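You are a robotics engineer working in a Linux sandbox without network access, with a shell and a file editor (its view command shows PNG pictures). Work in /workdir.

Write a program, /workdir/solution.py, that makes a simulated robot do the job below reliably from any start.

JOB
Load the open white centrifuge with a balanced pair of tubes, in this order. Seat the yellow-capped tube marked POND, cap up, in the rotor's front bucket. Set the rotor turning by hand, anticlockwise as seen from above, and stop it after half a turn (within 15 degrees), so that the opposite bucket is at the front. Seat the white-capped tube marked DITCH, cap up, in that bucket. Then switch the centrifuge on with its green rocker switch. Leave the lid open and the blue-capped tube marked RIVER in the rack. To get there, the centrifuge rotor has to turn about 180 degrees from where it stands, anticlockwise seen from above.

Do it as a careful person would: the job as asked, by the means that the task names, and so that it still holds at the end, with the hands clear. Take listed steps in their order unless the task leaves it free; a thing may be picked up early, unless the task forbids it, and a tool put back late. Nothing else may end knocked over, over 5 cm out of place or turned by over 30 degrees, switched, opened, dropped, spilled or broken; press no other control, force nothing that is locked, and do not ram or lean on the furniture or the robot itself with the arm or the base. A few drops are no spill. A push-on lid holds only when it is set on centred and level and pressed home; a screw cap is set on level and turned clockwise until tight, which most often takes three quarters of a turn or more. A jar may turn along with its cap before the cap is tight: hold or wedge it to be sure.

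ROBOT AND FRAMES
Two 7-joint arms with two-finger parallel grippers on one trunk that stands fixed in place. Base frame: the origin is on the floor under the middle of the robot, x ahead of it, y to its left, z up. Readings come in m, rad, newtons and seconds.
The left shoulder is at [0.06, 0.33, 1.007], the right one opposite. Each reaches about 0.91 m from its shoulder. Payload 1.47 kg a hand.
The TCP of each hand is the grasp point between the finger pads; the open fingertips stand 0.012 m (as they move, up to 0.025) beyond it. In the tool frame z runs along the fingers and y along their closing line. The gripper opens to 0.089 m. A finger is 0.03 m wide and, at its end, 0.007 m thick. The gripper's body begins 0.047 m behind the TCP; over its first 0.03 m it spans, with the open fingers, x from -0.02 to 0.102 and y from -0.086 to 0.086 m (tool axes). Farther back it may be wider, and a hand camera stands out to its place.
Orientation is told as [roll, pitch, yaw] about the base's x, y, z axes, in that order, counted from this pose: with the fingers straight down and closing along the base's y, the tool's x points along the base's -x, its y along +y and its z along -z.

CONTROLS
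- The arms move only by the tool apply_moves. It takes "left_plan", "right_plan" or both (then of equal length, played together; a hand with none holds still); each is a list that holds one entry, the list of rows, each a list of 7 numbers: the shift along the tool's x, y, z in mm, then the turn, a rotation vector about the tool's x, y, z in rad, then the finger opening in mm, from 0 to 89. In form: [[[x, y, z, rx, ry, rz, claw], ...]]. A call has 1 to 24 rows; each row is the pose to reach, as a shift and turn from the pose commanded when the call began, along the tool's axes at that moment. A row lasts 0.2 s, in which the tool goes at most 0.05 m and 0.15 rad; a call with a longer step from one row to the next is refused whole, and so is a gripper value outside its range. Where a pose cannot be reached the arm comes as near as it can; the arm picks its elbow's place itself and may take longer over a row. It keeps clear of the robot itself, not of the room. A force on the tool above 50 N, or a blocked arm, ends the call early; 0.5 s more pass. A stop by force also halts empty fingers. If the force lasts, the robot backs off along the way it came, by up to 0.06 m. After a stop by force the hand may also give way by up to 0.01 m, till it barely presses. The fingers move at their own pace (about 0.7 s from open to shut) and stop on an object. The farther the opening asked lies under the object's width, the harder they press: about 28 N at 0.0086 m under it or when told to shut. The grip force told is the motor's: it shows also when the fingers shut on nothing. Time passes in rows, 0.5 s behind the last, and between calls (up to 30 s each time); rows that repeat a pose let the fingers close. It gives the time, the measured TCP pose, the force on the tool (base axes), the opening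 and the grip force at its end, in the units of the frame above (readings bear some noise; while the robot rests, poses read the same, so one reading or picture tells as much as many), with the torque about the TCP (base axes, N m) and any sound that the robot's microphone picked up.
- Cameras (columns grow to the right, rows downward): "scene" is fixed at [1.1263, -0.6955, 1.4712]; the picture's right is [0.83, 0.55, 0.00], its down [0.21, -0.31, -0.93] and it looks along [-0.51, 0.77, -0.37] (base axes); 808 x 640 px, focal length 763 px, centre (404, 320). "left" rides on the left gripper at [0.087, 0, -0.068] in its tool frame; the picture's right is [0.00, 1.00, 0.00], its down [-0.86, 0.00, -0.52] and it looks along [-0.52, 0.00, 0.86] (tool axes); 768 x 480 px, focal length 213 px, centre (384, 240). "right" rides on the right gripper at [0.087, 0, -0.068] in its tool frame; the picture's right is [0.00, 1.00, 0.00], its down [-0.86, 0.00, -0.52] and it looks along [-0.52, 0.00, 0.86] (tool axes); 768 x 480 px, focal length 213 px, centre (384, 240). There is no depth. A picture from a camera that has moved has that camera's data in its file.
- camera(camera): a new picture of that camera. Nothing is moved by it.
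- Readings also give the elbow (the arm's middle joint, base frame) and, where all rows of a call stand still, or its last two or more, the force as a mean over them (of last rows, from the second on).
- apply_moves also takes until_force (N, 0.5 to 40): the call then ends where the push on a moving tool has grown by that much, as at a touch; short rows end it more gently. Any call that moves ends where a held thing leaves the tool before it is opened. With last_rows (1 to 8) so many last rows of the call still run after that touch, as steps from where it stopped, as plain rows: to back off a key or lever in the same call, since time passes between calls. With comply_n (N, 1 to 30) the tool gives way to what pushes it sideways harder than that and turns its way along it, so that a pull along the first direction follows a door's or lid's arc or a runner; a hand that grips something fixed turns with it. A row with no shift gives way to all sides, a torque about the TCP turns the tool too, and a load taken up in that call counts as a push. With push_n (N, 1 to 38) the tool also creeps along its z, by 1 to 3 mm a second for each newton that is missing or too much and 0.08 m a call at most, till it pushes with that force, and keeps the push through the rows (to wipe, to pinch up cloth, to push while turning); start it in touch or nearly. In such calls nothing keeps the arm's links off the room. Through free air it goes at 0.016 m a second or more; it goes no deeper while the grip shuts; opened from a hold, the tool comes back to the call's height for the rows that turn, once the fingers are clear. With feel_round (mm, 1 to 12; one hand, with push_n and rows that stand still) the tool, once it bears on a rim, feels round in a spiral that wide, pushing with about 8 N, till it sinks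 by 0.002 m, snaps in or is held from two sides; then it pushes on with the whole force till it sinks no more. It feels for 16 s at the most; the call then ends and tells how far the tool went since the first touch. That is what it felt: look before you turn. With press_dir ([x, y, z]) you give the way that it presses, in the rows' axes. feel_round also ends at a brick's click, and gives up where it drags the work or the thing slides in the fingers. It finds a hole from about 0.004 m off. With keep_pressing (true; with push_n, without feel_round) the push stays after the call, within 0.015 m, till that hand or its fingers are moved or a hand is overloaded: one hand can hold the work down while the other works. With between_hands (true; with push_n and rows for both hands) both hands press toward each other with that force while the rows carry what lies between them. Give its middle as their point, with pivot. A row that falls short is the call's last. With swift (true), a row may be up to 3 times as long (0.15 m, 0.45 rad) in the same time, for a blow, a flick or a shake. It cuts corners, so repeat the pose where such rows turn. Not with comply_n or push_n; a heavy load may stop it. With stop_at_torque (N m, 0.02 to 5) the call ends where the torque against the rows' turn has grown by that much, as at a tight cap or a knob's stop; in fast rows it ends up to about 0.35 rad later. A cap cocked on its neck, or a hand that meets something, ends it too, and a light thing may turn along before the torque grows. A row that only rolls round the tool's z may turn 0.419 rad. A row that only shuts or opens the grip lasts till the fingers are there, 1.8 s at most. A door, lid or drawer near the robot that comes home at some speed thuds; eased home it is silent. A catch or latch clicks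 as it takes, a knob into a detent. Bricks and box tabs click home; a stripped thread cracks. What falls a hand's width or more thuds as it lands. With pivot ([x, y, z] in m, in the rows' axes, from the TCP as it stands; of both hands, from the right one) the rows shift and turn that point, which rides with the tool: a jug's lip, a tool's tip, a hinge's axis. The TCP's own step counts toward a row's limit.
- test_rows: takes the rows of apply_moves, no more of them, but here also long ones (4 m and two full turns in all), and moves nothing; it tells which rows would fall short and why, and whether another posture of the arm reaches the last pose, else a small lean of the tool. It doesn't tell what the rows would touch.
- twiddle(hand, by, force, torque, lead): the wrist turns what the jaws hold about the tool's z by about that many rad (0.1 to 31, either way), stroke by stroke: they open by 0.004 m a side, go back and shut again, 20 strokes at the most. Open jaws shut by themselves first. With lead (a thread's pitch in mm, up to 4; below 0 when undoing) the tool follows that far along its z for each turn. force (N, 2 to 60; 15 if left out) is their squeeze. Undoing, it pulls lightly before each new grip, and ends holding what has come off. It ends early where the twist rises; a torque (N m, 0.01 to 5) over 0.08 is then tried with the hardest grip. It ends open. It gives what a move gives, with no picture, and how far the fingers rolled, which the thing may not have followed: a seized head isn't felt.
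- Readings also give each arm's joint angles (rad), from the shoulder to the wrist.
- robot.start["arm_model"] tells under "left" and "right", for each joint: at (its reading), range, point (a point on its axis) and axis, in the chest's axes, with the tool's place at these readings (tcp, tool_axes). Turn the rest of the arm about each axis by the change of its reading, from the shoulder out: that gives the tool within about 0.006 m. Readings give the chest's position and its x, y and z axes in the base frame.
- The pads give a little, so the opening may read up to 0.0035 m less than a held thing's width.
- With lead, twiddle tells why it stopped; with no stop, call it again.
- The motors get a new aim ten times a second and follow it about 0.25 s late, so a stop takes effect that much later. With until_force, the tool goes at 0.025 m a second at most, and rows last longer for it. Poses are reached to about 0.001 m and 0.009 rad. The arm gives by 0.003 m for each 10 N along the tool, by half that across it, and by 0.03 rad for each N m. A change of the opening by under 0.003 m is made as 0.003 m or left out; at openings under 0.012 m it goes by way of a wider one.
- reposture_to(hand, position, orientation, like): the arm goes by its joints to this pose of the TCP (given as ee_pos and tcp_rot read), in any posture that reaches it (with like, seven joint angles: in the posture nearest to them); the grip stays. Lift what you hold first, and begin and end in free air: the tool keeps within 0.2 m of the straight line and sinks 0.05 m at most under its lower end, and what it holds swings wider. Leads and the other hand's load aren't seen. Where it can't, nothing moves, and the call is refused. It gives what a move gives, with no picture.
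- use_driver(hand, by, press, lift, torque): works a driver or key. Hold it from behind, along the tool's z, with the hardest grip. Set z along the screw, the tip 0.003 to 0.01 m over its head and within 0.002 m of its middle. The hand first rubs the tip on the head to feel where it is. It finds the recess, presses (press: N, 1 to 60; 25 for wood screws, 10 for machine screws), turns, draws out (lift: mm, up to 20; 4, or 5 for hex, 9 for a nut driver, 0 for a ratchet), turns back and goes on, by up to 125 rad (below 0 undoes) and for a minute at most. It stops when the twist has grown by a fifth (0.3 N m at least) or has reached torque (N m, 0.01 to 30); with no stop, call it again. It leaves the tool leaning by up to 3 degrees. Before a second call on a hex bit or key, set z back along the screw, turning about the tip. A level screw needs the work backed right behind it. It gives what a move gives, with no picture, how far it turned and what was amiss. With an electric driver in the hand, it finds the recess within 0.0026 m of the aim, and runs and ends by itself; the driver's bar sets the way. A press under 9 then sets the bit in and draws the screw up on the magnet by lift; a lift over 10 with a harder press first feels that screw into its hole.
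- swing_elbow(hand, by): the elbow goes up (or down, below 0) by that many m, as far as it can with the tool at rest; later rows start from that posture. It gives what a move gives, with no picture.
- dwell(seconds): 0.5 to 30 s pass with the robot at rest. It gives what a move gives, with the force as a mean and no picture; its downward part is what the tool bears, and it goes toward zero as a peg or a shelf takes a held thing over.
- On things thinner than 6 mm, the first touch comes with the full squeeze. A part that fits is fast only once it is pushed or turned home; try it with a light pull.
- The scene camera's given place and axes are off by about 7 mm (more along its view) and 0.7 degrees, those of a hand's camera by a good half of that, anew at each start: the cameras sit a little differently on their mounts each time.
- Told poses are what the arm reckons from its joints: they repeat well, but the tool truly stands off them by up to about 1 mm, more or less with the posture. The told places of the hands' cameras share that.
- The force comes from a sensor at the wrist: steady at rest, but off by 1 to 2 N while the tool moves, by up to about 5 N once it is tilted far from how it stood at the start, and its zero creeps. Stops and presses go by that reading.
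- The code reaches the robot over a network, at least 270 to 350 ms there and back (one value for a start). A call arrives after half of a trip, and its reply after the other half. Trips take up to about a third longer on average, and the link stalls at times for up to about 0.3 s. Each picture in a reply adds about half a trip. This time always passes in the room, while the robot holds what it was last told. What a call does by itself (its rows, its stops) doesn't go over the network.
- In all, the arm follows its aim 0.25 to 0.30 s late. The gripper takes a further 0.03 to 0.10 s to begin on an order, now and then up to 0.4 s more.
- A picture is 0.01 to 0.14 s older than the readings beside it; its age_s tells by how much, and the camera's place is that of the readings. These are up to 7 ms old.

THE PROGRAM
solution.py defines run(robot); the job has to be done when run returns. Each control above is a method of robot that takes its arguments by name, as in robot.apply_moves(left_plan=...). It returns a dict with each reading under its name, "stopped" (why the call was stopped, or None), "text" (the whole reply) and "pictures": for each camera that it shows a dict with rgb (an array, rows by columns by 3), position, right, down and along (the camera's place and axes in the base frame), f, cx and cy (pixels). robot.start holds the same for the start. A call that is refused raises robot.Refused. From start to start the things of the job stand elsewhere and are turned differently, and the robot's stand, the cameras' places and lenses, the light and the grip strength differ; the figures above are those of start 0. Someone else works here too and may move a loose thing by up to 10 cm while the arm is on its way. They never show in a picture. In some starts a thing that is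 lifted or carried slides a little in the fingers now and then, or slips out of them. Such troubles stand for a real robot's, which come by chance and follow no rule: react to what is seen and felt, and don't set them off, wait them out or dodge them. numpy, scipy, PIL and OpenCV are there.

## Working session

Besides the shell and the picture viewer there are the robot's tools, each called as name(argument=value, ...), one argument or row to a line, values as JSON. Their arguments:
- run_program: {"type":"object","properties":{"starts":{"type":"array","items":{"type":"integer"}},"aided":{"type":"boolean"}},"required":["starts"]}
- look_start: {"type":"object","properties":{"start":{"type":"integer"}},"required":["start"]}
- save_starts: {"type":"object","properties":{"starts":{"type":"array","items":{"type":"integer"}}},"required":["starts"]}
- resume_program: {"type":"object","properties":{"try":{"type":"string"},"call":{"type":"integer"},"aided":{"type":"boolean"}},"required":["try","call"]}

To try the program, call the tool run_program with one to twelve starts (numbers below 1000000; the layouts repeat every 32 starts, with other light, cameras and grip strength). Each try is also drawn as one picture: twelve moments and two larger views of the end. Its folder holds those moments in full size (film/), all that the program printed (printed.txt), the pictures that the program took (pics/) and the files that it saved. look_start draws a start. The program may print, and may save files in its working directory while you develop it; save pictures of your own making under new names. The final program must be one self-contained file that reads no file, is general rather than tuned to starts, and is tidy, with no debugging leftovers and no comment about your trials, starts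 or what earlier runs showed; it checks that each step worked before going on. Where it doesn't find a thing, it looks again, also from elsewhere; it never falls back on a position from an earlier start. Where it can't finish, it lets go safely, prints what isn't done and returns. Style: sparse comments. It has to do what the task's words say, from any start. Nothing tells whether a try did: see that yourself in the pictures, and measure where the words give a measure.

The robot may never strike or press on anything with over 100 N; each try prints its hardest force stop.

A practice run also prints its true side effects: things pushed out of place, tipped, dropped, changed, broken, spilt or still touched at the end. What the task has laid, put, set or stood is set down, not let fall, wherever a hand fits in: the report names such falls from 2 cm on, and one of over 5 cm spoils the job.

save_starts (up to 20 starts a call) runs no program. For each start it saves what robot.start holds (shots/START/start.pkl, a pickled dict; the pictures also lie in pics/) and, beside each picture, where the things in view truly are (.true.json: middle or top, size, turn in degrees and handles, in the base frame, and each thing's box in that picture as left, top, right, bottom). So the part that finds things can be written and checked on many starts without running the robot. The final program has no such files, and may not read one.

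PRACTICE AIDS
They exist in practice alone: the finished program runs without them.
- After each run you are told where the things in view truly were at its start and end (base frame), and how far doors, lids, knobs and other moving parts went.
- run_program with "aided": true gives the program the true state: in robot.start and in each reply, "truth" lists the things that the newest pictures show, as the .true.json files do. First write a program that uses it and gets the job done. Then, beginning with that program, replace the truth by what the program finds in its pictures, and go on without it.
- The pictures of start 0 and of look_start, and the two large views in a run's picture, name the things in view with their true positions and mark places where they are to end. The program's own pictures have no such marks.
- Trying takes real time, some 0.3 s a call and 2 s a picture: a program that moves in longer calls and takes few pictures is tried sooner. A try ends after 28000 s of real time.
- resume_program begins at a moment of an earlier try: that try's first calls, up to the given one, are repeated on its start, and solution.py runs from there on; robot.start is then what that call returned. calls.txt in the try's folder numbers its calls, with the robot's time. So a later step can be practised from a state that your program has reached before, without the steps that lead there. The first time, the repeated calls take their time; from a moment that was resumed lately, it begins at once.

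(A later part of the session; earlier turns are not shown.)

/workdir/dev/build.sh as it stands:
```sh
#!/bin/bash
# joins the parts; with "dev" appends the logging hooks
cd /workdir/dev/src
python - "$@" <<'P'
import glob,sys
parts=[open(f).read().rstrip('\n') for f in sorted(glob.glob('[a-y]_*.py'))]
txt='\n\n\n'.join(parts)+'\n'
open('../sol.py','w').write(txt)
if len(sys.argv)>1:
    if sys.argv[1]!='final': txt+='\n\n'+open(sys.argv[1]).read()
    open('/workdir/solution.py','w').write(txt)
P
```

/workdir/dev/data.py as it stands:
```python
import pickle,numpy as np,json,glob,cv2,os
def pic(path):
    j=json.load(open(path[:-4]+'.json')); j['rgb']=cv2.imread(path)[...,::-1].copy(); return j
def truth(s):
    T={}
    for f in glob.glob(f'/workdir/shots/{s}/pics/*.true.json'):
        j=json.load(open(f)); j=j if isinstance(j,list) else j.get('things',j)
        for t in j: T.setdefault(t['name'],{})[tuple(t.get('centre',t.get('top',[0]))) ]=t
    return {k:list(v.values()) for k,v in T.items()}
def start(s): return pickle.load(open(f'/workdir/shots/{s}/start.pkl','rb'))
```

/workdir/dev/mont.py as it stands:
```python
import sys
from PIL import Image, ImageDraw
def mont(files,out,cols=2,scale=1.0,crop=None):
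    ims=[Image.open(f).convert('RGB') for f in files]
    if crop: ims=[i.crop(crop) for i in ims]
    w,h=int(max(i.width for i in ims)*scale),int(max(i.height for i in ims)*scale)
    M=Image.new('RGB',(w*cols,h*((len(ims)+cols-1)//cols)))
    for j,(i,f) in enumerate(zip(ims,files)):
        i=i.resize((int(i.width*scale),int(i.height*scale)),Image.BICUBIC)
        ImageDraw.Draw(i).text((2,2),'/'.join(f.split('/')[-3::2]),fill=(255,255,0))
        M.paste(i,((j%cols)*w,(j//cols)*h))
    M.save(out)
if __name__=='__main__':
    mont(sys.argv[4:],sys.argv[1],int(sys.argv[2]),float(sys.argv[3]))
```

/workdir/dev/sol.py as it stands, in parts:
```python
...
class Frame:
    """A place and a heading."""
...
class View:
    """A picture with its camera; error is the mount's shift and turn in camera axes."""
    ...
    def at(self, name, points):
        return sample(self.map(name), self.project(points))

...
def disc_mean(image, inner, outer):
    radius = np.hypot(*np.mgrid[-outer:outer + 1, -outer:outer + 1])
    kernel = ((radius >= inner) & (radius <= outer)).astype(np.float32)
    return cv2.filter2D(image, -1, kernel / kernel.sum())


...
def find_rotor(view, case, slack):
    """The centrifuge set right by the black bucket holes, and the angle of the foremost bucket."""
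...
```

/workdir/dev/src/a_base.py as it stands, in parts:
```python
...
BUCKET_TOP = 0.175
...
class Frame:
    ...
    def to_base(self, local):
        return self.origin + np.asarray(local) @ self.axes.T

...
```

```bash
cd /workdir; cut -c1-190 runs/011_start0/log.txt | sed -e "s/('rotor'[^)]*), *//; s/' tube', //g"
```

```text
     mount_error () -> [-0.003, -0.002, -0.0003, 0.0003, 0.0008, 0.0012] 0.20s
     mount_error () -> [0.0009, -0.0006, 0.0014, 0.0003, 0.0004, -0.0046] 0.20s
> prepare ()
  1 t3.4 app l [0.2866, 0.1441, 1.2975] R(h0 t0) F [-0.2, -0.1, 0.0] w 0.0887 q [0.1, -0.3, 0.4, 1.3, 0.2, 2.1, 0.5]   
  1 t3.4 app r [0.3521, -0.1709, 1.2102] R(h-0 t0) F [0.0, -0.3, -0.2] w 0.0887 q [0.6, -0.4, -0.0, 1.7, -0.0, 1.8, 0.5]   
  2 t6.0 app l [0.3303, 0.2896, 1.2974] R(h-0 t50) F [-2.0, 0.2, -0.2] w 0.0887 q [0.1, -1.1, 0.1, 2.2, -0.0, 1.1, 0.1]   
  2 t6.0 app r [0.3303, -0.2904, 1.2967] R(h0 t50) F [-0.2, -0.1, 0.0] w 0.0887 q [0.5, -1.1, -0.0, 2.2, -0.4, 1.2, 0.5]   
  3 pic left [([0.64, -0.138, 0.973], 0), ([0.64, -0.222, 0.973], 0)]
     mount_error () -> [-0.003, -0.002, -0.0002, 0.0004, 0.0011, 0.0011] 0.20s
  4 pic right [([0.64, -0.138, 0.973], 0), ([0.64, -0.222, 0.973], 0)]
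     mount_error () -> [0.0009, -0.0005, 0.0014, 0.0004, 0.0003, -0.0051] 0.20s
     find_case () -> (52.4163, Frame([0.8912 0.2227 0.8999] 0.0)) 0.04s
     find_case () -> (55.4044, Frame([0.8898 0.2171 0.9161] -0.3)) 0.04s
     find_case () -> (50.0746, Frame([0.8954 0.2187 0.9053] 0.1)) 0.04s
     find_case () -> (0.0000, None) 0.03s
  5 t11.8 app l [0.7544, 0.2195, 1.2328] R(h-0 t50) F [-1.9, 0.1, -0.1] w 0.0887 q [-0.0, 0.2, 0.2, 1.4, -0.3, 0.7, 0.3]   
  6 pic left [([0.64, -0.138, 0.973], 0), ([0.64, -0.222, 0.973], 0), ([0.64, -0.096, 0.973], 0)]
     mount_error () -> [-0.003, -0.002, -0.0002, 0.0005, 0.0009, 0.001] 0.19s
     find_rotor () -> (Frame([0.8893 0.2216 0.9071] -0.3), 0.0074) 0.12s
     find_rack () -> (0.6912, Frame([ 0.6346 -0.151   0.9071] 90.2)) 0.02s
     find_rack () -> (0.7353, Frame([ 0.6408 -0.1564  0.9071] 90.6)) 0.02s
     find_rack () -> (0.3796, Frame([ 0.6415 -0.1619  0.9071] 88.6)) 0.02s
     find_rack () -> (0.8056, Frame([ 0.6359 -0.1629  0.9071] 90.0)) 0.04s
> seat (yellow)
  7 t16.7 app l [0.5382, -0.1062, 1.1949] R(h-30 t55) F [-1.5, 0.1, -0.3] w 0.0887 q [0.3, 0.0, 0.5, 1.8, -0.5, 0.4, 0.6]   
  8 pic left [([0.64, -0.138, 0.973], 0), ([0.64, -0.222, 0.973], 0), ([0.64, -0.096, 0.973], 0)]
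     mount_error () -> [-0.003, -0.002, -0.0003, 0.0005, 0.0009, 0.0009] 0.21s
     find_rack () -> (0.7582, Frame([ 0.6378 -0.1556  0.9071] 89.7)) 0.03s
     find_cap (yellow) -> [0.6416, -0.1366, 1.0291] 0.01s
     find_cap (white) -> [0.6395, -0.2212, 1.0291] 0.01s
     find_tubes () -> {yellow: [0.6416, -0.1366, 1.0291], white: [0.6395, -0.2212, 1.0291], blue: [0.6382, -0.0926, 1.0291]} 0.02s
> plan_grasp ([0.6416, -0.1366, 1.0291], ([0.6395, -0.2212, 1.0291], [0.6382, -0.0926, 1.0291]))
< plan_grasp (left, R(h-0 t67), False)
  9 t20.4 app l [0.632, -0.1369, 1.1969] R(h-0 t67) F [-2.8, 0.2, 0.0] w 0.0344 q [0.6, 0.4, 0.4, 1.3, -1.3, 1.0, 1.4]   
> take (left, yellow, [0.6416, -0.1366, 1.0291], R(h-0 t67), 0.0100, [0.0, 0.0, 0.045])
  10 t22.2 app l [0.6324, -0.1365, 1.0689] R(h-0 t67) F [-2.7, -0.3, 0.2] w 0.0344 q [0.6, 0.5, 0.4, 1.5, -1.6, 0.9, 1.8]   
  11 pic left [([0.64, -0.138, 0.973], 0), ([0.64, -0.222, 0.973], 0), ([0.64, -0.096, 0.973], 0)]
     find_cap (yellow) -> [0.6401, -0.1373, 1.029] 0.03s
  12 t24.0 app l [0.6311, -0.1369, 1.0672] R(h0 t67) F [-2.7, 0.1, 0.0] w 0.0344 q [0.6, 0.5, 0.4, 1.5, -1.5, 0.9, 1.8]   
  13 t25.2 app l [0.631, -0.1368, 1.0685] R(h-0 t67) F [-2.8, 0.2, 0.1] w 0.0344 q [0.6, 0.5, 0.4, 1.5, -1.6, 0.9, 1.8]   
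  14 t28.0 app l [0.63, -0.1371, 1.0221] R(h-0 t67) F [-2.8, 0.4, 0.3] w 0.0344 q [0.6, 0.5, 0.3, 1.6, -1.6, 0.9, 1.9]   
  15 pic left [([0.64, -0.138, 0.973], 0), ([0.64, -0.222, 0.973], 0), ([0.64, -0.096, 0.973], 0)]
     find_cap (yellow) -> [0.6413, -0.1378, 1.0294] 0.03s
  16 t29.9 app l [0.6325, -0.1383, 1.0231] R(h-0 t67) F [-2.9, 0.2, 0.3] w 0.0344 q [0.6, 0.5, 0.3, 1.5, -1.6, 0.9, 1.9]   
  17 t31.5 app l [0.6327, -0.138, 1.0236] R(h-0 t67) F [-2.8, 0.3, 0.5] w 0.0199 q [0.6, 0.5, 0.3, 1.5, -1.6, 0.9, 1.9]   
< take True
  18 t33.5 app l [0.6326, -0.1384, 1.0933] R(h-0 t67) F [-2.7, 0.2, 0.1] w 0.0199 q [0.6, 0.5, 0.4, 1.5, -1.5, 0.9, 1.7]   
> lower_in (left, yellow)
  19 t38.8 app l [0.7712, 0.2231, 1.2076] R(h-9 t67) F [-2.5, 0.4, -0.1] w 0.0196 q [-0.3, 0.2, 0.5, 1.7, -0.5, 0.1, 0.4]   
  20 pic left [([0.778, 0.222, 1.157], 1), ([0.64, -0.222, 0.973], 0), ([0.64, -0.096, 0.973], 0)]
     find_cap (yellow) -> [0.7782, 0.2218, 1.2134] 0.03s
     find_foot () -> [0.7779, 0.2227, 1.0954] 0.16s
     find_rotor () -> (Frame([0.8896 0.2216 0.9075] -0.3), 0.0085) 0.07s
  21 t41.0 app l [0.7729, 0.2227, 1.2032] R(h-9 t67) F [-2.5, 0.3, -0.2] w 0.0196 q [-0.3, 0.3, 0.4, 1.7, -0.5, 0.1, 0.4]   
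  22 t42.1 app l [0.7718, 0.2223, 1.2047] R(h-9 t67) F [-2.5, 0.3, -0.1] w 0.0196 q [-0.3, 0.2, 0.4, 1.7, -0.5, 0.1, 0.4]   
  23 t46.6 app l [0.7713, 0.2219, 1.1297] R(h-8 t67) F [-2.6, 0.1, 0.4] w 0.0196 q [0.1, 0.3, -0.0, 1.8, -0.7, -0.1, 0.6] STOP stopped in row 11 (left hand): the force on the tool changed by
  24 t48.1 app l [0.7717, 0.223, 1.1295] R(h-8 t67) F [-2.4, 0.3, 0.0] w 0.0445 q [0.1, 0.3, -0.0, 1.8, -0.7, -0.1, 0.6]   
  25 t49.9 app l [0.7717, 0.223, 1.1964] R(h-8 t67) F [-2.5, 0.3, 0.1] w 0.0445 q [-0.2, 0.2, 0.4, 1.7, -0.5, 0.1, 0.4]   
  26 t51.5 app l [0.7548, 0.2225, 1.2003] R(h-0 t50) F [-1.9, 0.9, -0.5] w 0.0887 q [-0.2, 0.2, 0.4, 1.5, -0.4, 0.6, 0.4]   
  27 pic left [([0.779, 0.221, 1.079], 0), ([0.64, -0.222, 0.973], 0), ([0.64, -0.096, 0.973], 0)]
     find_rotor () -> (Frame([0.8894 0.2217 0.9074] -0.3), 0.0058) 0.09s
> bucket_of (view, yellow)
     find_cap (yellow) -> [0.7762, 0.2217, 1.1511] 0.01s
< bucket_of 0.0058
  28 t53.4 app l [0.7545, 0.2217, 1.2025] R(h-0 t50) F [-1.9, 0.3, -0.1] w 0.0887 q [-0.2, 0.2, 0.4, 1.5, -0.4, 0.6, 0.4]   
  29 pic left [([0.779, 0.221, 1.079], 0), ([0.64, -0.222, 0.973], 0), ([0.64, -0.096, 0.973], 0)]
     find_rotor () -> (Frame([0.8893 0.2218 0.9073] -0.3), 0.0056) 0.08s
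> bucket_of (view, yellow)
     find_cap (yellow) -> [0.7763, 0.2217, 1.1506] 0.01s
< bucket_of 0.0056
> stroke (0.0056, 0.7854)
  30 t56.2 app l [0.759, 0.2239, 1.1186] R(h-7 t38) F [-1.3, 0.3, -0.3] w 0.0616 q [-0.2, 0.4, 0.5, 1.5, -0.3, 0.7, 0.2]   
  31 t58.5 app l [0.7736, 0.2227, 1.0902] R(h-7 t38) F [-1.5, 0.2, 0.1] w 0.0616 q [-0.2, 0.4, 0.4, 1.5, -0.3, 0.6, 0.2]   
  32 t60.1 app l [0.7735, 0.2225, 1.0897] R(h-7 t38) F [-1.8, -0.9, 0.3] w 0.0481 q [-0.2, 0.4, 0.4, 1.5, -0.3, 0.7, 0.2]   
  33 t65.7 app l [0.8052, 0.1448, 1.089] R(h-7 t38) F [-1.6, 1.9, -0.3] w 0.0481 q [0.0, 0.6, 0.4, 1.2, -0.4, 0.8, 0.3]   
  34 t67.2 app l [0.8053, 0.1444, 1.0894] R(h-7 t38) F [-1.5, 0.4, -0.1] w 0.0659 q [0.0, 0.6, 0.4, 1.1, -0.4, 0.8, 0.3]   
  35 t69.3 app l [0.7705, 0.149, 1.1643] R(h-7 t38) F [-1.1, 0.3, -0.1] w 0.0659 q [-0.0, 0.5, 0.5, 1.1, -0.4, 0.9, 0.3]   
  36 t70.6 app l [0.7706, 0.1496, 1.1984] R(h-7 t38) F [-1.6, 0.4, 0.5] w 0.0659 q [0.0, 0.5, 0.5, 1.0, -0.4, 1.0, 0.3]   
  37 t72.3 app l [0.7545, 0.2222, 1.2] R(h-0 t50) F [-2.1, 0.4, 0.0] w 0.0887 q [-0.2, 0.2, 0.4, 1.5, -0.4, 0.6, 0.4]   
  38 pic left [([0.808, 0.145, 1.079], 0), ([0.64, -0.222, 0.973], 0), ([0.64, -0.096, 0.973], 0)]
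     find_rotor () -> (Frame([0.8892 0.2217 0.9067] -0.3), 0.7521) 0.08s
> bucket_of (view, yellow)
     find_cap (yellow) -> [0.8052, 0.1483, 1.1415] 0.01s
< bucket_of 0.7521
> stroke (-0.8187, 0.7854)
  39 t75.1 app l [0.7945, 0.3043, 1.1184] R(h-7 t38) F [-1.5, 0.5, -0.4] w 0.0619 q [-0.3, 0.5, 0.4, 1.3, -0.2, 0.7, -0.0]   
  40 t77.4 app l [0.808, 0.3033, 1.0897] R(h-7 t38) F [-1.4, 0.4, 0.1] w 0.0619 q [-0.3, 0.5, 0.4, 1.3, -0.2, 0.7, 0.0]   
  41 t79.8 app l [0.8085, 0.3033, 1.0895] R(h-7 t38) F [-0.8, -1.6, -0.1] w 0.0485 q [-0.3, 0.5, 0.4, 1.3, -0.2, 0.7, 0.0]   
  42 t89.0 app l [0.806, 0.1461, 1.0887] R(h-7 t38) F [-1.5, 1.9, -0.8] w 0.0481 q [0.0, 0.6, 0.3, 1.1, -0.4, 0.8, 0.3]   
  43 t90.5 app l [0.806, 0.1454, 1.0887] R(h-7 t38) F [-1.6, 0.2, -0.2] w 0.0659 q [0.1, 0.6, 0.3, 1.1, -0.4, 0.8, 0.3]   
  44 t92.6 app l [0.771, 0.15, 1.1645] R(h-7 t38) F [-1.4, 0.3, -0.2] w 0.0659 q [0.0, 0.5, 0.4, 1.1, -0.3, 0.9, 0.3]   
  45 t94.1 app l [0.771, 0.1496, 1.1961] R(h-7 t38) F [-1.5, 0.5, -0.7] w 0.0659 q [0.1, 0.5, 0.3, 1.0, -0.3, 1.0, 0.3]   
  46 t95.7 app l [0.7545, 0.2223, 1.2013] R(h-0 t50) F [-2.3, 0.5, 0.0] w 0.0887 q [-0.1, 0.2, 0.3, 1.5, -0.4, 0.6, 0.4]   
  47 pic left [([0.963, 0.136, 1.079], 0), ([0.64, -0.222, 0.973], 0), ([0.64, -0.096, 0.973], 0)]
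     find_rotor () -> (Frame([0.8892 0.2214 0.9078] -0.3), 0.7368) 0.09s
> bucket_of (view, yellow)
     find_cap (yellow) -> None 0.01s
     find_cap (yellow) -> [0.9616, 0.1384, 1.1353] 0.01s
< bucket_of 2.3076
> stroke (-0.8340, 0.0074)
  48 t98.5 app l [0.7962, 0.3059, 1.1189] R(h-7 t38) F [-1.5, 0.4, -0.4] w 0.0619 q [-0.3, 0.5, 0.4, 1.3, -0.2, 0.8, -0.0]   
  49 t100.8 app l [0.81, 0.3047, 1.0896] R(h-7 t38) F [-1.4, 0.2, -0.2] w 0.0619 q [-0.2, 0.5, 0.4, 1.3, -0.2, 0.7, -0.0]   
  50 t102.4 app l [0.8098, 0.3044, 1.0898] R(h-8 t38) F [-1.4, -1.2, 0.1] w 0.0481 q [-0.2, 0.5, 0.4, 1.3, -0.2, 0.7, -0.0]   
  51 t107.6 app l [0.773, 0.2223, 1.0882] R(h-7 t38) F [-1.5, 0.4, -0.3] w 0.0481 q [-0.1, 0.4, 0.3, 1.5, -0.3, 0.6, 0.2]   
  52 t109.2 app l [0.773, 0.2224, 1.0882] R(h-7 t38) F [-1.5, 0.3, -0.3] w 0.0659 q [-0.1, 0.4, 0.3, 1.5, -0.3, 0.6, 0.2]   
  53 t111.1 app l [0.7388, 0.2268, 1.1631] R(h-7 t38) F [-1.1, 0.3, -0.7] w 0.0659 q [-0.2, 0.3, 0.4, 1.4, -0.2, 0.8, 0.1]   
  54 t113.1 app l [0.7394, 0.2271, 1.1967] R(h-7 t38) F [-1.4, 0.2, -0.1] w 0.0659 q [-0.1, 0.3, 0.4, 1.3, -0.2, 0.9, 0.1]   
  55 t114.8 app l [0.7541, 0.2228, 1.2007] R(h-0 t50) F [-2.2, 0.4, 0.0] w 0.0887 q [-0.1, 0.2, 0.3, 1.5, -0.4, 0.6, 0.4]   
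  56 pic left [([1.001, 0.217, 1.079], 0), ([0.64, -0.222, 0.973], 0), ([0.64, -0.096, 0.973], 0)]
     find_rotor () -> (Frame([0.8892 0.2213 0.9078] -0.3), -0.0073) 0.09s
> bucket_of (view, yellow)
     find_cap (yellow) -> None 0.01s
     find_cap (yellow) -> [0.9992, 0.2189, 1.137] 0.01s
< bucket_of 3.1343
> seat (white)
  57 t118.6 app l [0.5381, -0.0986, 1.1974] R(h-30 t55) F [-1.5, 0.0, -0.1] w 0.0887 q [0.2, -0.0, 0.6, 1.8, -0.5, 0.4, 0.6]   
  58 pic left [([1.001, 0.217, 1.079], 0), ([0.64, -0.222, 0.973], 0), ([0.64, -0.096, 0.973], 0)]
     find_rack () -> (0.8715, Frame([ 0.6385 -0.1554  0.9071] 89.3)) 0.03s
     find_cap (yellow) -> None 0.01s
     find_cap (yellow) -> None 0.00s
     find_cap (yellow) -> None 0.00s
     find_cap (yellow) -> None 0.01s
     find_cap (white) -> [0.6396, -0.2207, 1.0291] 0.01s
     find_tubes () -> {white: [0.6396, -0.2207, 1.0291], blue: [0.6393, -0.0924, 1.0291]} 0.03s
> plan_grasp ([0.6396, -0.2207, 1.0291], ([0.6393, -0.0924, 1.0291]))
< plan_grasp (left, R(h-16 t67), False)
  59 t121.8 app l [0.6306, -0.2169, 1.1974] R(h-16 t67) F [-2.4, 0.0, 0.0] w 0.034 q [0.6, 0.6, 0.5, 1.1, -1.3, 0.8, 1.2]   
> take (left, white, [0.6396, -0.2207, 1.0291], R(h-16 t67), 0.0100, [0.0, 0.0, 0.045])
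  60 t123.8 app l [0.6302, -0.2185, 1.0675] R(h-16 t67) F [-2.3, 0.2, -0.1] w 0.034 q [0.6, 0.6, 0.3, 1.3, -1.6, 0.6, 1.6]   
  61 pic left [([1.001, 0.217, 1.079], 0), ([0.64, -0.222, 0.973], 0), ([0.64, -0.096, 0.973], 0)]
     find_cap (white) -> [0.6404, -0.222, 1.0293] 0.03s
  62 t126.4 app l [0.632, -0.2197, 1.0678] R(h-16 t67) F [-2.4, 0.2, 0.0] w 0.034 q [0.6, 0.6, 0.4, 1.3, -1.6, 0.7, 1.6]   
  63 t129.3 app l [0.6309, -0.2208, 1.0242] R(h-16 t67) F [-3.0, -1.1, 0.4] w 0.034 q [0.6, 0.7, 0.3, 1.4, -1.7, 0.6, 1.7]   
  64 pic left [([1.001, 0.217, 1.079], 0), ([0.64, -0.222, 0.973], 0), ([0.64, -0.096, 0.973], 0)]
     find_cap (white) -> [0.6405, -0.2226, 1.0294] 0.03s
  65 t131.1 app l [0.6323, -0.2188, 1.023] R(h-16 t67) F [-2.4, 0.1, 0.0] w 0.034 q [0.6, 0.7, 0.3, 1.4, -1.7, 0.6, 1.8]   
  66 t133.0 app l [0.6321, -0.219, 1.0231] R(h-16 t67) F [-2.5, 0.2, 0.0] w 0.0199 q [0.6, 0.7, 0.3, 1.4, -1.7, 0.6, 1.8]   
< take True
  67 t135.0 app l [0.6318, -0.219, 1.0931] R(h-16 t67) F [-2.4, 0.2, -0.3] w 0.0199 q [0.6, 0.6, 0.4, 1.3, -1.5, 0.7, 1.5]   
> lower_in (left, white)
  68 t140.9 app l [0.7693, 0.2237, 1.2085] R(h-9 t67) F [-2.5, -0.1, -0.1] w 0.0199 q [-0.4, 0.2, 0.5, 1.7, -0.5, 0.1, 0.4]   
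  69 pic left [([1.001, 0.217, 1.079], 0), ([0.778, 0.222, 1.159], 0), ([0.64, -0.096, 0.973], 0)]
     find_cap (white) -> [0.7795, 0.222, 1.2129] 0.03s
     find_foot () -> [0.7773, 0.2227, 1.0949] 0.16s
     find_rotor () -> (Frame([0.8898 0.2213 0.9079] -0.3), -0.0079) 0.06s
  70 t143.0 app l [0.7687, 0.2243, 1.2053] R(h-8 t68) F [-2.8, -0.1, 0.2] w 0.0199 q [-0.3, 0.2, 0.5, 1.7, -0.6, 0.0, 0.5]   
  71 t147.6 app l [0.7693, 0.225, 1.1289] R(h-8 t68) F [-2.5, 0.1, 0.9] w 0.0199 q [0.2, 0.3, -0.2, 1.8, -0.9, -0.2, 0.9] STOP stopped in row 11 (left hand): the force on the tool changed by
  72 t149.3 app l [0.7693, 0.225, 1.1289] R(h-8 t68) F [-2.7, 0.0, 0.2] w 0.0441 q [0.2, 0.3, -0.2, 1.8, -0.9, -0.2, 0.9]   
  73 t151.0 app l [0.7699, 0.2247, 1.1968] R(h-8 t68) F [-2.7, 0.0, 0.3] w 0.0441 q [-0.3, 0.2, 0.4, 1.7, -0.6, 0.0, 0.5]   
  74 t152.8 app l [0.7545, 0.2222, 1.2009] R(h-0 t50) F [-2.1, 0.1, 0.0] w 0.0887 q [-0.3, 0.3, 0.5, 1.5, -0.5, 0.6, 0.5]   
  75 pic left [([1.001, 0.217, 1.079], 0), ([0.779, 0.223, 1.079], 0), ([0.64, -0.096, 0.973], 0)]
     find_rotor () -> (Frame([0.8895 0.2215 0.9076] -0.3), -0.0090) 0.07s
> bucket_of (view, white)
     find_cap (white) -> [0.7777, 0.2229, 1.1399] 0.01s
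< bucket_of -0.0090
> check ()
  76 t154.6 app l [0.7542, 0.2233, 1.202] R(h-0 t50) F [-2.0, 0.1, 0.0] w 0.0887 q [-0.3, 0.3, 0.5, 1.5, -0.5, 0.6, 0.4]   
  77 pic left [([1.001, 0.217, 1.079], 0), ([0.779, 0.223, 1.079], 0), ([0.64, -0.096, 0.973], 0)]
     find_rotor () -> None 0.08s
  78 t156.8 app l [0.7287, 0.2418, 1.2303] R(h-0 t50) F [-2.1, 0.0, 0.1] w 0.0887 q [-0.4, 0.1, 0.6, 1.5, -0.4, 0.6, 0.4]   
  79 pic left [([1.001, 0.217, 1.079], 0), ([0.779, 0.223, 1.079], 0), ([0.64, -0.096, 0.973], 0)]
     find_rotor () -> (Frame([0.8892 0.2218 0.9069] -0.3), -0.0092) 0.07s
> bucket_of (view, yellow)
     find_cap (yellow) -> None 0.01s
     find_cap (yellow) -> [0.9994, 0.2194, 1.136] 0.01s
< bucket_of 3.1324
> bucket_of (view, white)
     find_cap (white) -> [0.7767, 0.2237, 1.1401] 0.01s
< bucket_of -0.0092
> switch_on ()
  80 t159.9 app l [0.555, 0.0909, 1.1985] R(h-26 t55) F [-1.6, -0.1, -0.1] w 0.0887 q [-0.1, -0.4, 0.5, 2.2, 0.4, 0.4, -0.3]   
  81 t161.4 app l [0.554, 0.0903, 1.0966] R(h-26 t55) F [-1.6, 0.0, 0.0] w 0.0887 q [0.1, -0.3, 0.4, 2.4, 0.6, 0.0, -0.5]   
  82 pic left [([1.001, 0.217, 1.079], 0), ([0.779, 0.223, 1.079], 0), ([0.64, -0.096, 0.973], 0)]
     display_lit () -> False 0.02s
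     find_rocker () -> [0.6158, 0.0569, 0.97] 0.00s
  83 t164.0 app l [0.5545, 0.0907, 1.0968] R(h-26 t55) F [-1.6, 0.1, -0.1] w 0.0 q [0.1, -0.3, 0.4, 2.4, 0.6, 0.0, -0.4]   
  84 t166.4 app l [0.5952, 0.0572, 1.0086] R(h0 t55) F [-2.3, 0.1, 0.2] w 0.0 q [-1.2, -0.6, 1.7, 2.3, 0.3, 0.0, 0.4]   
  85 t168.5 app l [0.6049, 0.0567, 0.9948] R(h-1 t55) F [-5.4, 0.3, 1.6] w 0.0 q [-1.3, -0.6, 1.8, 2.2, 0.3, -0.0, 0.4] STOP stopped in row 4 (left hand): the force on the tool changed by as
  86 t170.1 app l [0.5608, 0.057, 1.0503] R(h-0 t55) F [-2.2, 0.0, 0.0] w 0.0 q [-0.9, -0.7, 1.4, 2.3, 0.3, 0.1, 0.4]   
  87 t171.8 app l [0.5604, 0.0566, 1.1976] R(h-0 t55) F [-2.3, 0.1, 0.0] w 0.0 q [-0.8, -0.6, 1.1, 2.0, 0.3, 0.5, 0.4]   
  88 t173.6 app l [0.5553, 0.0896, 1.1963] R(h-26 t55) F [-1.7, -0.3, -0.1] w 0.0887 q [-0.2, -0.4, 0.6, 2.2, 0.5, 0.4, -0.4]   
  89 t175.2 app l [0.5539, 0.0924, 1.0977] R(h-26 t55) F [-1.7, -0.1, 0.1] w 0.0887 q [-0.0, -0.3, 0.5, 2.4, 0.7, 0.1, -0.5]   
  90 pic left [([1.001, 0.217, 1.079], 0), ([0.779, 0.223, 1.079], 0), ([0.64, -0.096, 0.973], 0)]
     display_lit () -> True 0.02s
> withdraw ()
  91 t177.5 app l [0.5532, 0.0927, 1.197] R(h-26 t54) F [-1.4, 0.1, 0.0] w 0.0887 q [-0.2, -0.4, 0.6, 2.2, 0.5, 0.4, -0.4]   
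  92 t180.1 app l [0.3307, 0.291, 1.2958] R(h-0 t50) F [-2.1, 0.0, 0.4] w 0.0887 q [-0.3, -1.2, 0.2, 2.2, 0.3, 1.2, -0.2]   
```

View /workdir/runs/011_start0/film.png

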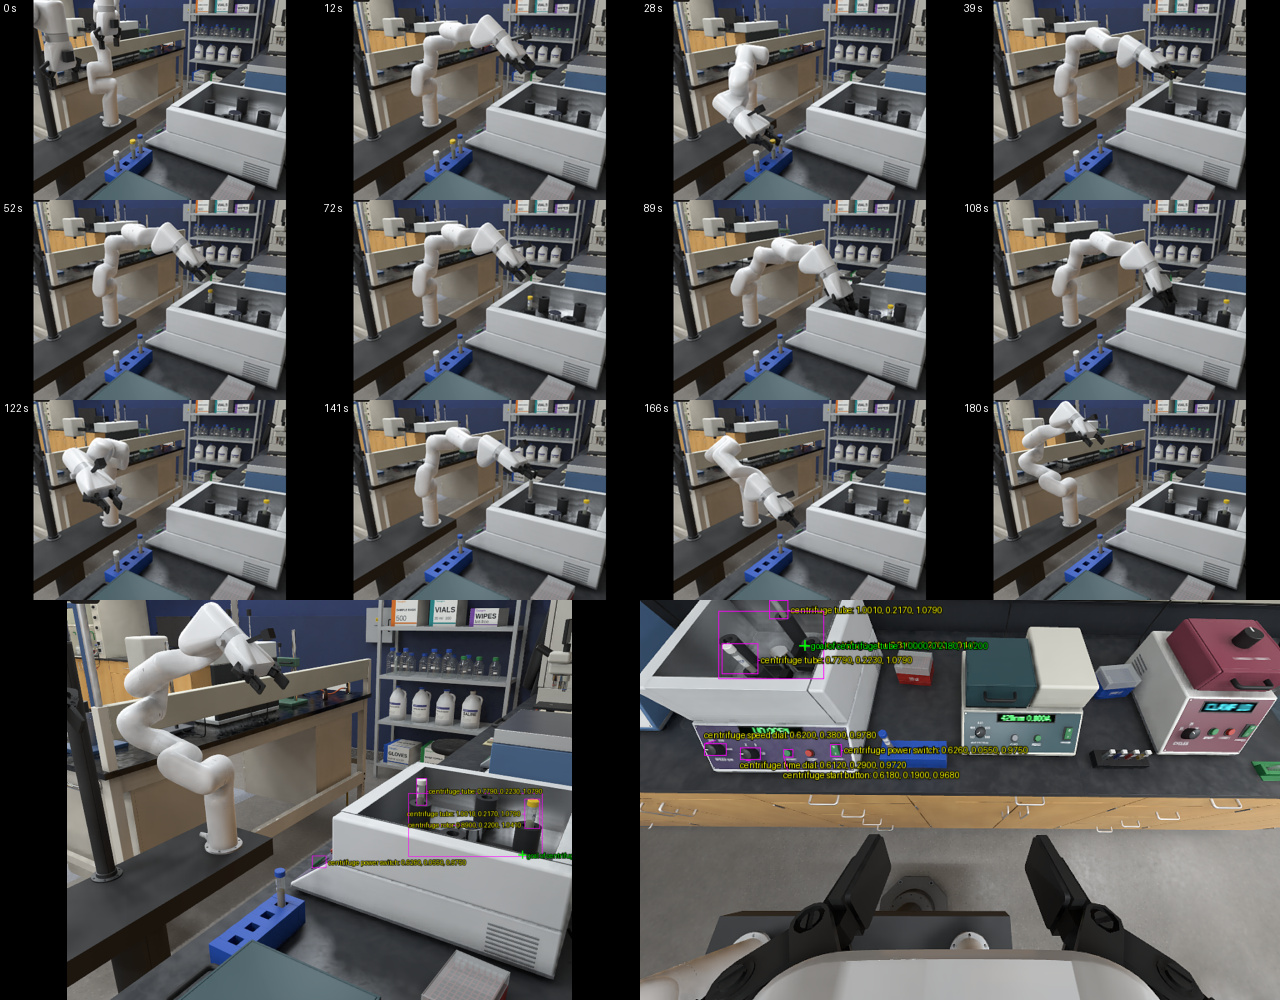

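```bash
cd /workdir/dev; cat > rep.py <<'E'
"""offline replay of the recorded find_* calls"""
import glob,pickle,numpy as np,sol
from data import pic
from sol import *
def calls(run,names=None):
    rec,truth=pickle.load(open(run+'/rec.pkl','rb'))
    cache={}
    for name,n,place,axes,args,kw in rec:
        if names and name not in names: continue
        key=tuple(place)
        if key not in cache:
            import json
            js=min(glob.glob(run+'/pics/*_[lr]*t.json'),key=lambda f:(np.linalg.norm(np.array(json.load(open(f))['position'])-place)>.02,abs(int(f.split('/')[-1][:3])-n)))
            v=View(pic(js[:-5]+'.png')); v.place,v.axes=place,axes; v.n=int(js.split('/')[-1][:3]); v.file=js[:-5]+'.png'; cache={key:v}
        v=cache[key]
        args=[Frame(*a) if isinstance(a,tuple) and len(a)==2 else a for a in args]
        yield name,v,args,kw,truth.get(v.n,[])
def T(truth,name): return [t for t in truth if t['name']==name]
E
python - <<'E'
from rep import *
for name,v,a,k,t in calls('../runs/011_start0',['find_rotor']):
    print(v.n,sol.find_rotor(v,*a) is not None)
E
python mont.py /tmp/m1.png 2 1.0 ../runs/011_start0/pics/077_left.png ../runs/011_start0/pics/038_left.png
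```

```text
8 True
27 True
27 False
27 False
38 True
50 True
62 True
74 False
74 True
74 True
101 TrueTraceback (most recent call last):
  File "/workdir/dev/mont.py", line 14, in <module>
    mont(sys.argv[4:],sys.argv[1],int(sys.argv[2]),float(sys.argv[3]))
    ~~~~^^^^^^^^^^^^^^^^^^^^^^^^^^^^^^^^^^^^^^^^^^^^^^^^^^^^^^^^^^^^^^
  File "/workdir/dev/mont.py", line 4, in mont
    ims=[Image.open(f).convert('RGB') for f in files]
         ~~~~~~~~~~^^^
    fp = builtins.open(filename, "rb")
FileNotFoundError: [Errno 2] No such file or directory: '../runs/011_start0/pics/077_left.png'
```

View /tmp/m1.png

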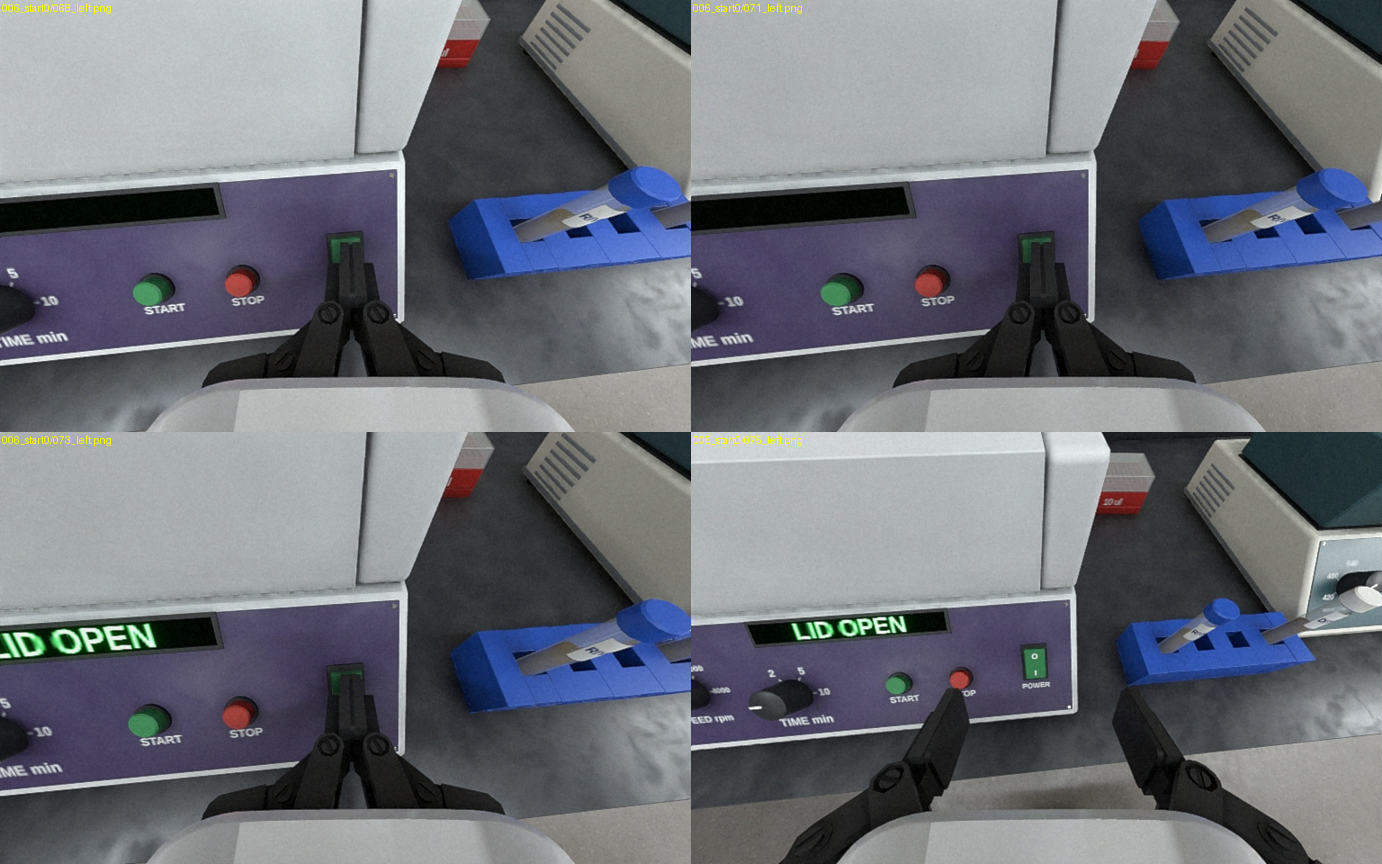

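```bash
cd /workdir/dev; cat > rep.py <<'E'
"""offline replay of the recorded find_* calls"""
import glob,pickle,json,numpy as np,sol
from data import pic
from sol import *
def files(run):
    rec,truth=pickle.load(open(run+'/rec.pkl','rb'))
    fs=[f for f in sorted(glob.glob(run+'/pics/*.png')) if '/000_' not in f]
    return rec,truth,dict(zip(sorted(truth),fs))
def calls(run,names=None):
    rec,truth,F=files(run); cache={}
    cands=[(0,run+'/pics/000_left.png'),(0,run+'/pics/000_right.png')]+list(F.items())
    J={f:json.load(open(f[:-4]+'.json')) for _,f in cands}
    for name,n,place,axes,args,kw in rec:
        if names and name not in names: continue
        m,f=max((c for c in cands if c[0]<=n and np.linalg.norm(np.array(J[c[1]]['position'])-place)<.02 and axes[:,2]@J[c[1]]['along']>.99),key=lambda c:c[0])
        if f not in cache:
            v=View(pic(f)); v.n=m; v.file=f; cache={f:v}
        v=cache[f]; v.place,v.axes=place,axes
        args=[Frame(*a) if isinstance(a,tuple) and len(a)==2 else a for a in args]
        yield name,v,args,kw,truth.get(v.n,[])
def T(truth,name): return [t for t in truth if t['name']==name]
if __name__=='__main__':
    import sys,mont
    run=glob.glob('/workdir/runs/'+sys.argv[1])[0]; F=files(run)[2]
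    mont.mont([F[int(n)] for n in sys.argv[2:]],'/tmp/m1.png',2,1.0 if len(sys.argv)<5 else .8)
E
python rep.py 011_start0 77 38
```

```text
(no output)
```

View /tmp/m1.png

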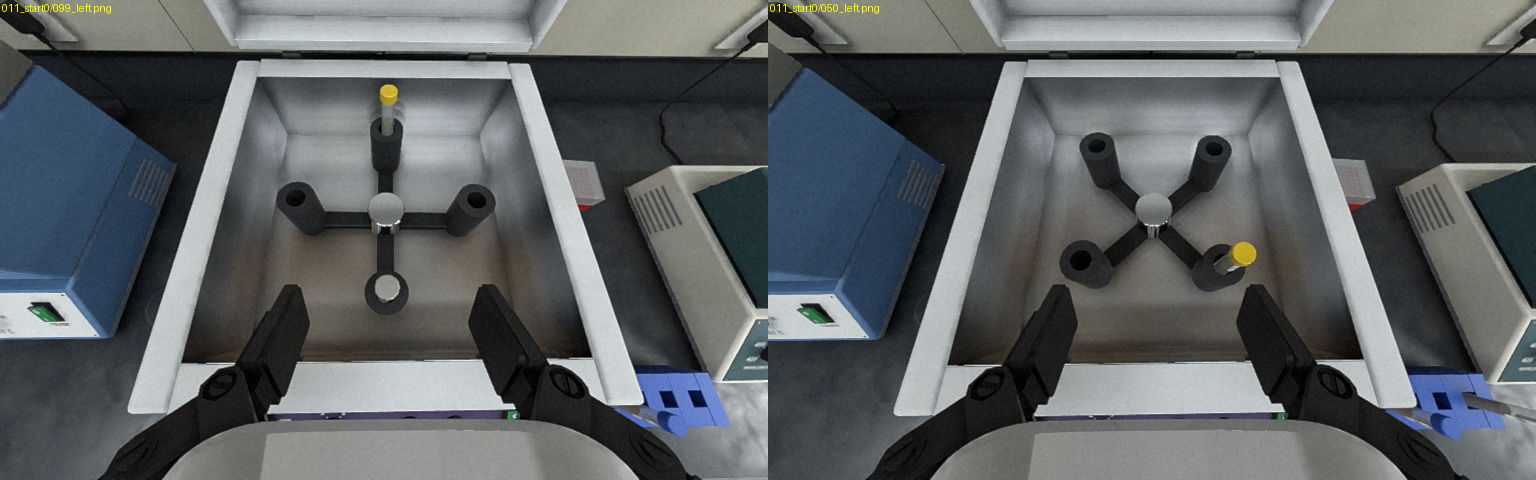

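```bash
cd /workdir/dev; python - <<'E'
from rep import *
for name,v,a,k,t in calls('../runs/011_start0',['find_rotor']):
    if v.n in(77,38):
        case=a[0];half=190
        grid = np.dstack([*np.mgrid[-half:half + 1, -half:half + 1] / 1000, np.full((2 * half + 1,) * 2, BUCKET_TOP)])
        light = v.at("light", case.to_base(grid))
        holes = np.minimum(disc_mean(light, 14, 17), -1.0) - disc_mean(light, 0, 8)
        print(v.n,holes.max(),[ (round(light[i,j],2),round(holes[i,j],2),round(disc_mean(light,14,17)[i,j],2)) for i,j in((190,80),(190,300),(190,140),(140,190))])
        cv2.imwrite(f'/tmp/h{v.n}.png',np.hstack([np.clip(255+light*70,0,255),np.clip(holes*200,0,255)]))
cv2.imwrite('/tmp/m1.png',np.hstack([cv2.imread('/tmp/h77.png'),cv2.imread('/tmp/h38.png')]))
E
```

```text
38 1.9083853 [(np.float32(-0.41), np.float32(-0.57), np.float32(-0.5)), (np.float32(-0.46), np.float32(-0.54), np.float32(-0.53)), (np.float32(-1.23), np.float32(-0.01), np.float32(-1.28)), (np.float32(-0.97), np.float32(-0.27), np.float32(-1.28))]
77 1.5732871 [(np.float32(-2.54), np.float32(1.31), np.float32(-1.32)), (np.float32(-2.84), np.float32(1.22), np.float32(-1.45)), (np.float32(-0.3), np.float32(-0.7), np.float32(-0.35)), (np.float32(-1.79), np.float32(0.89), np.float32(-0.94))][ WARN:0@0.327] global loadsave.cpp:1063 imwrite_ Unsupported depth image for selected encoder is fallbacked to CV_8U.
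```

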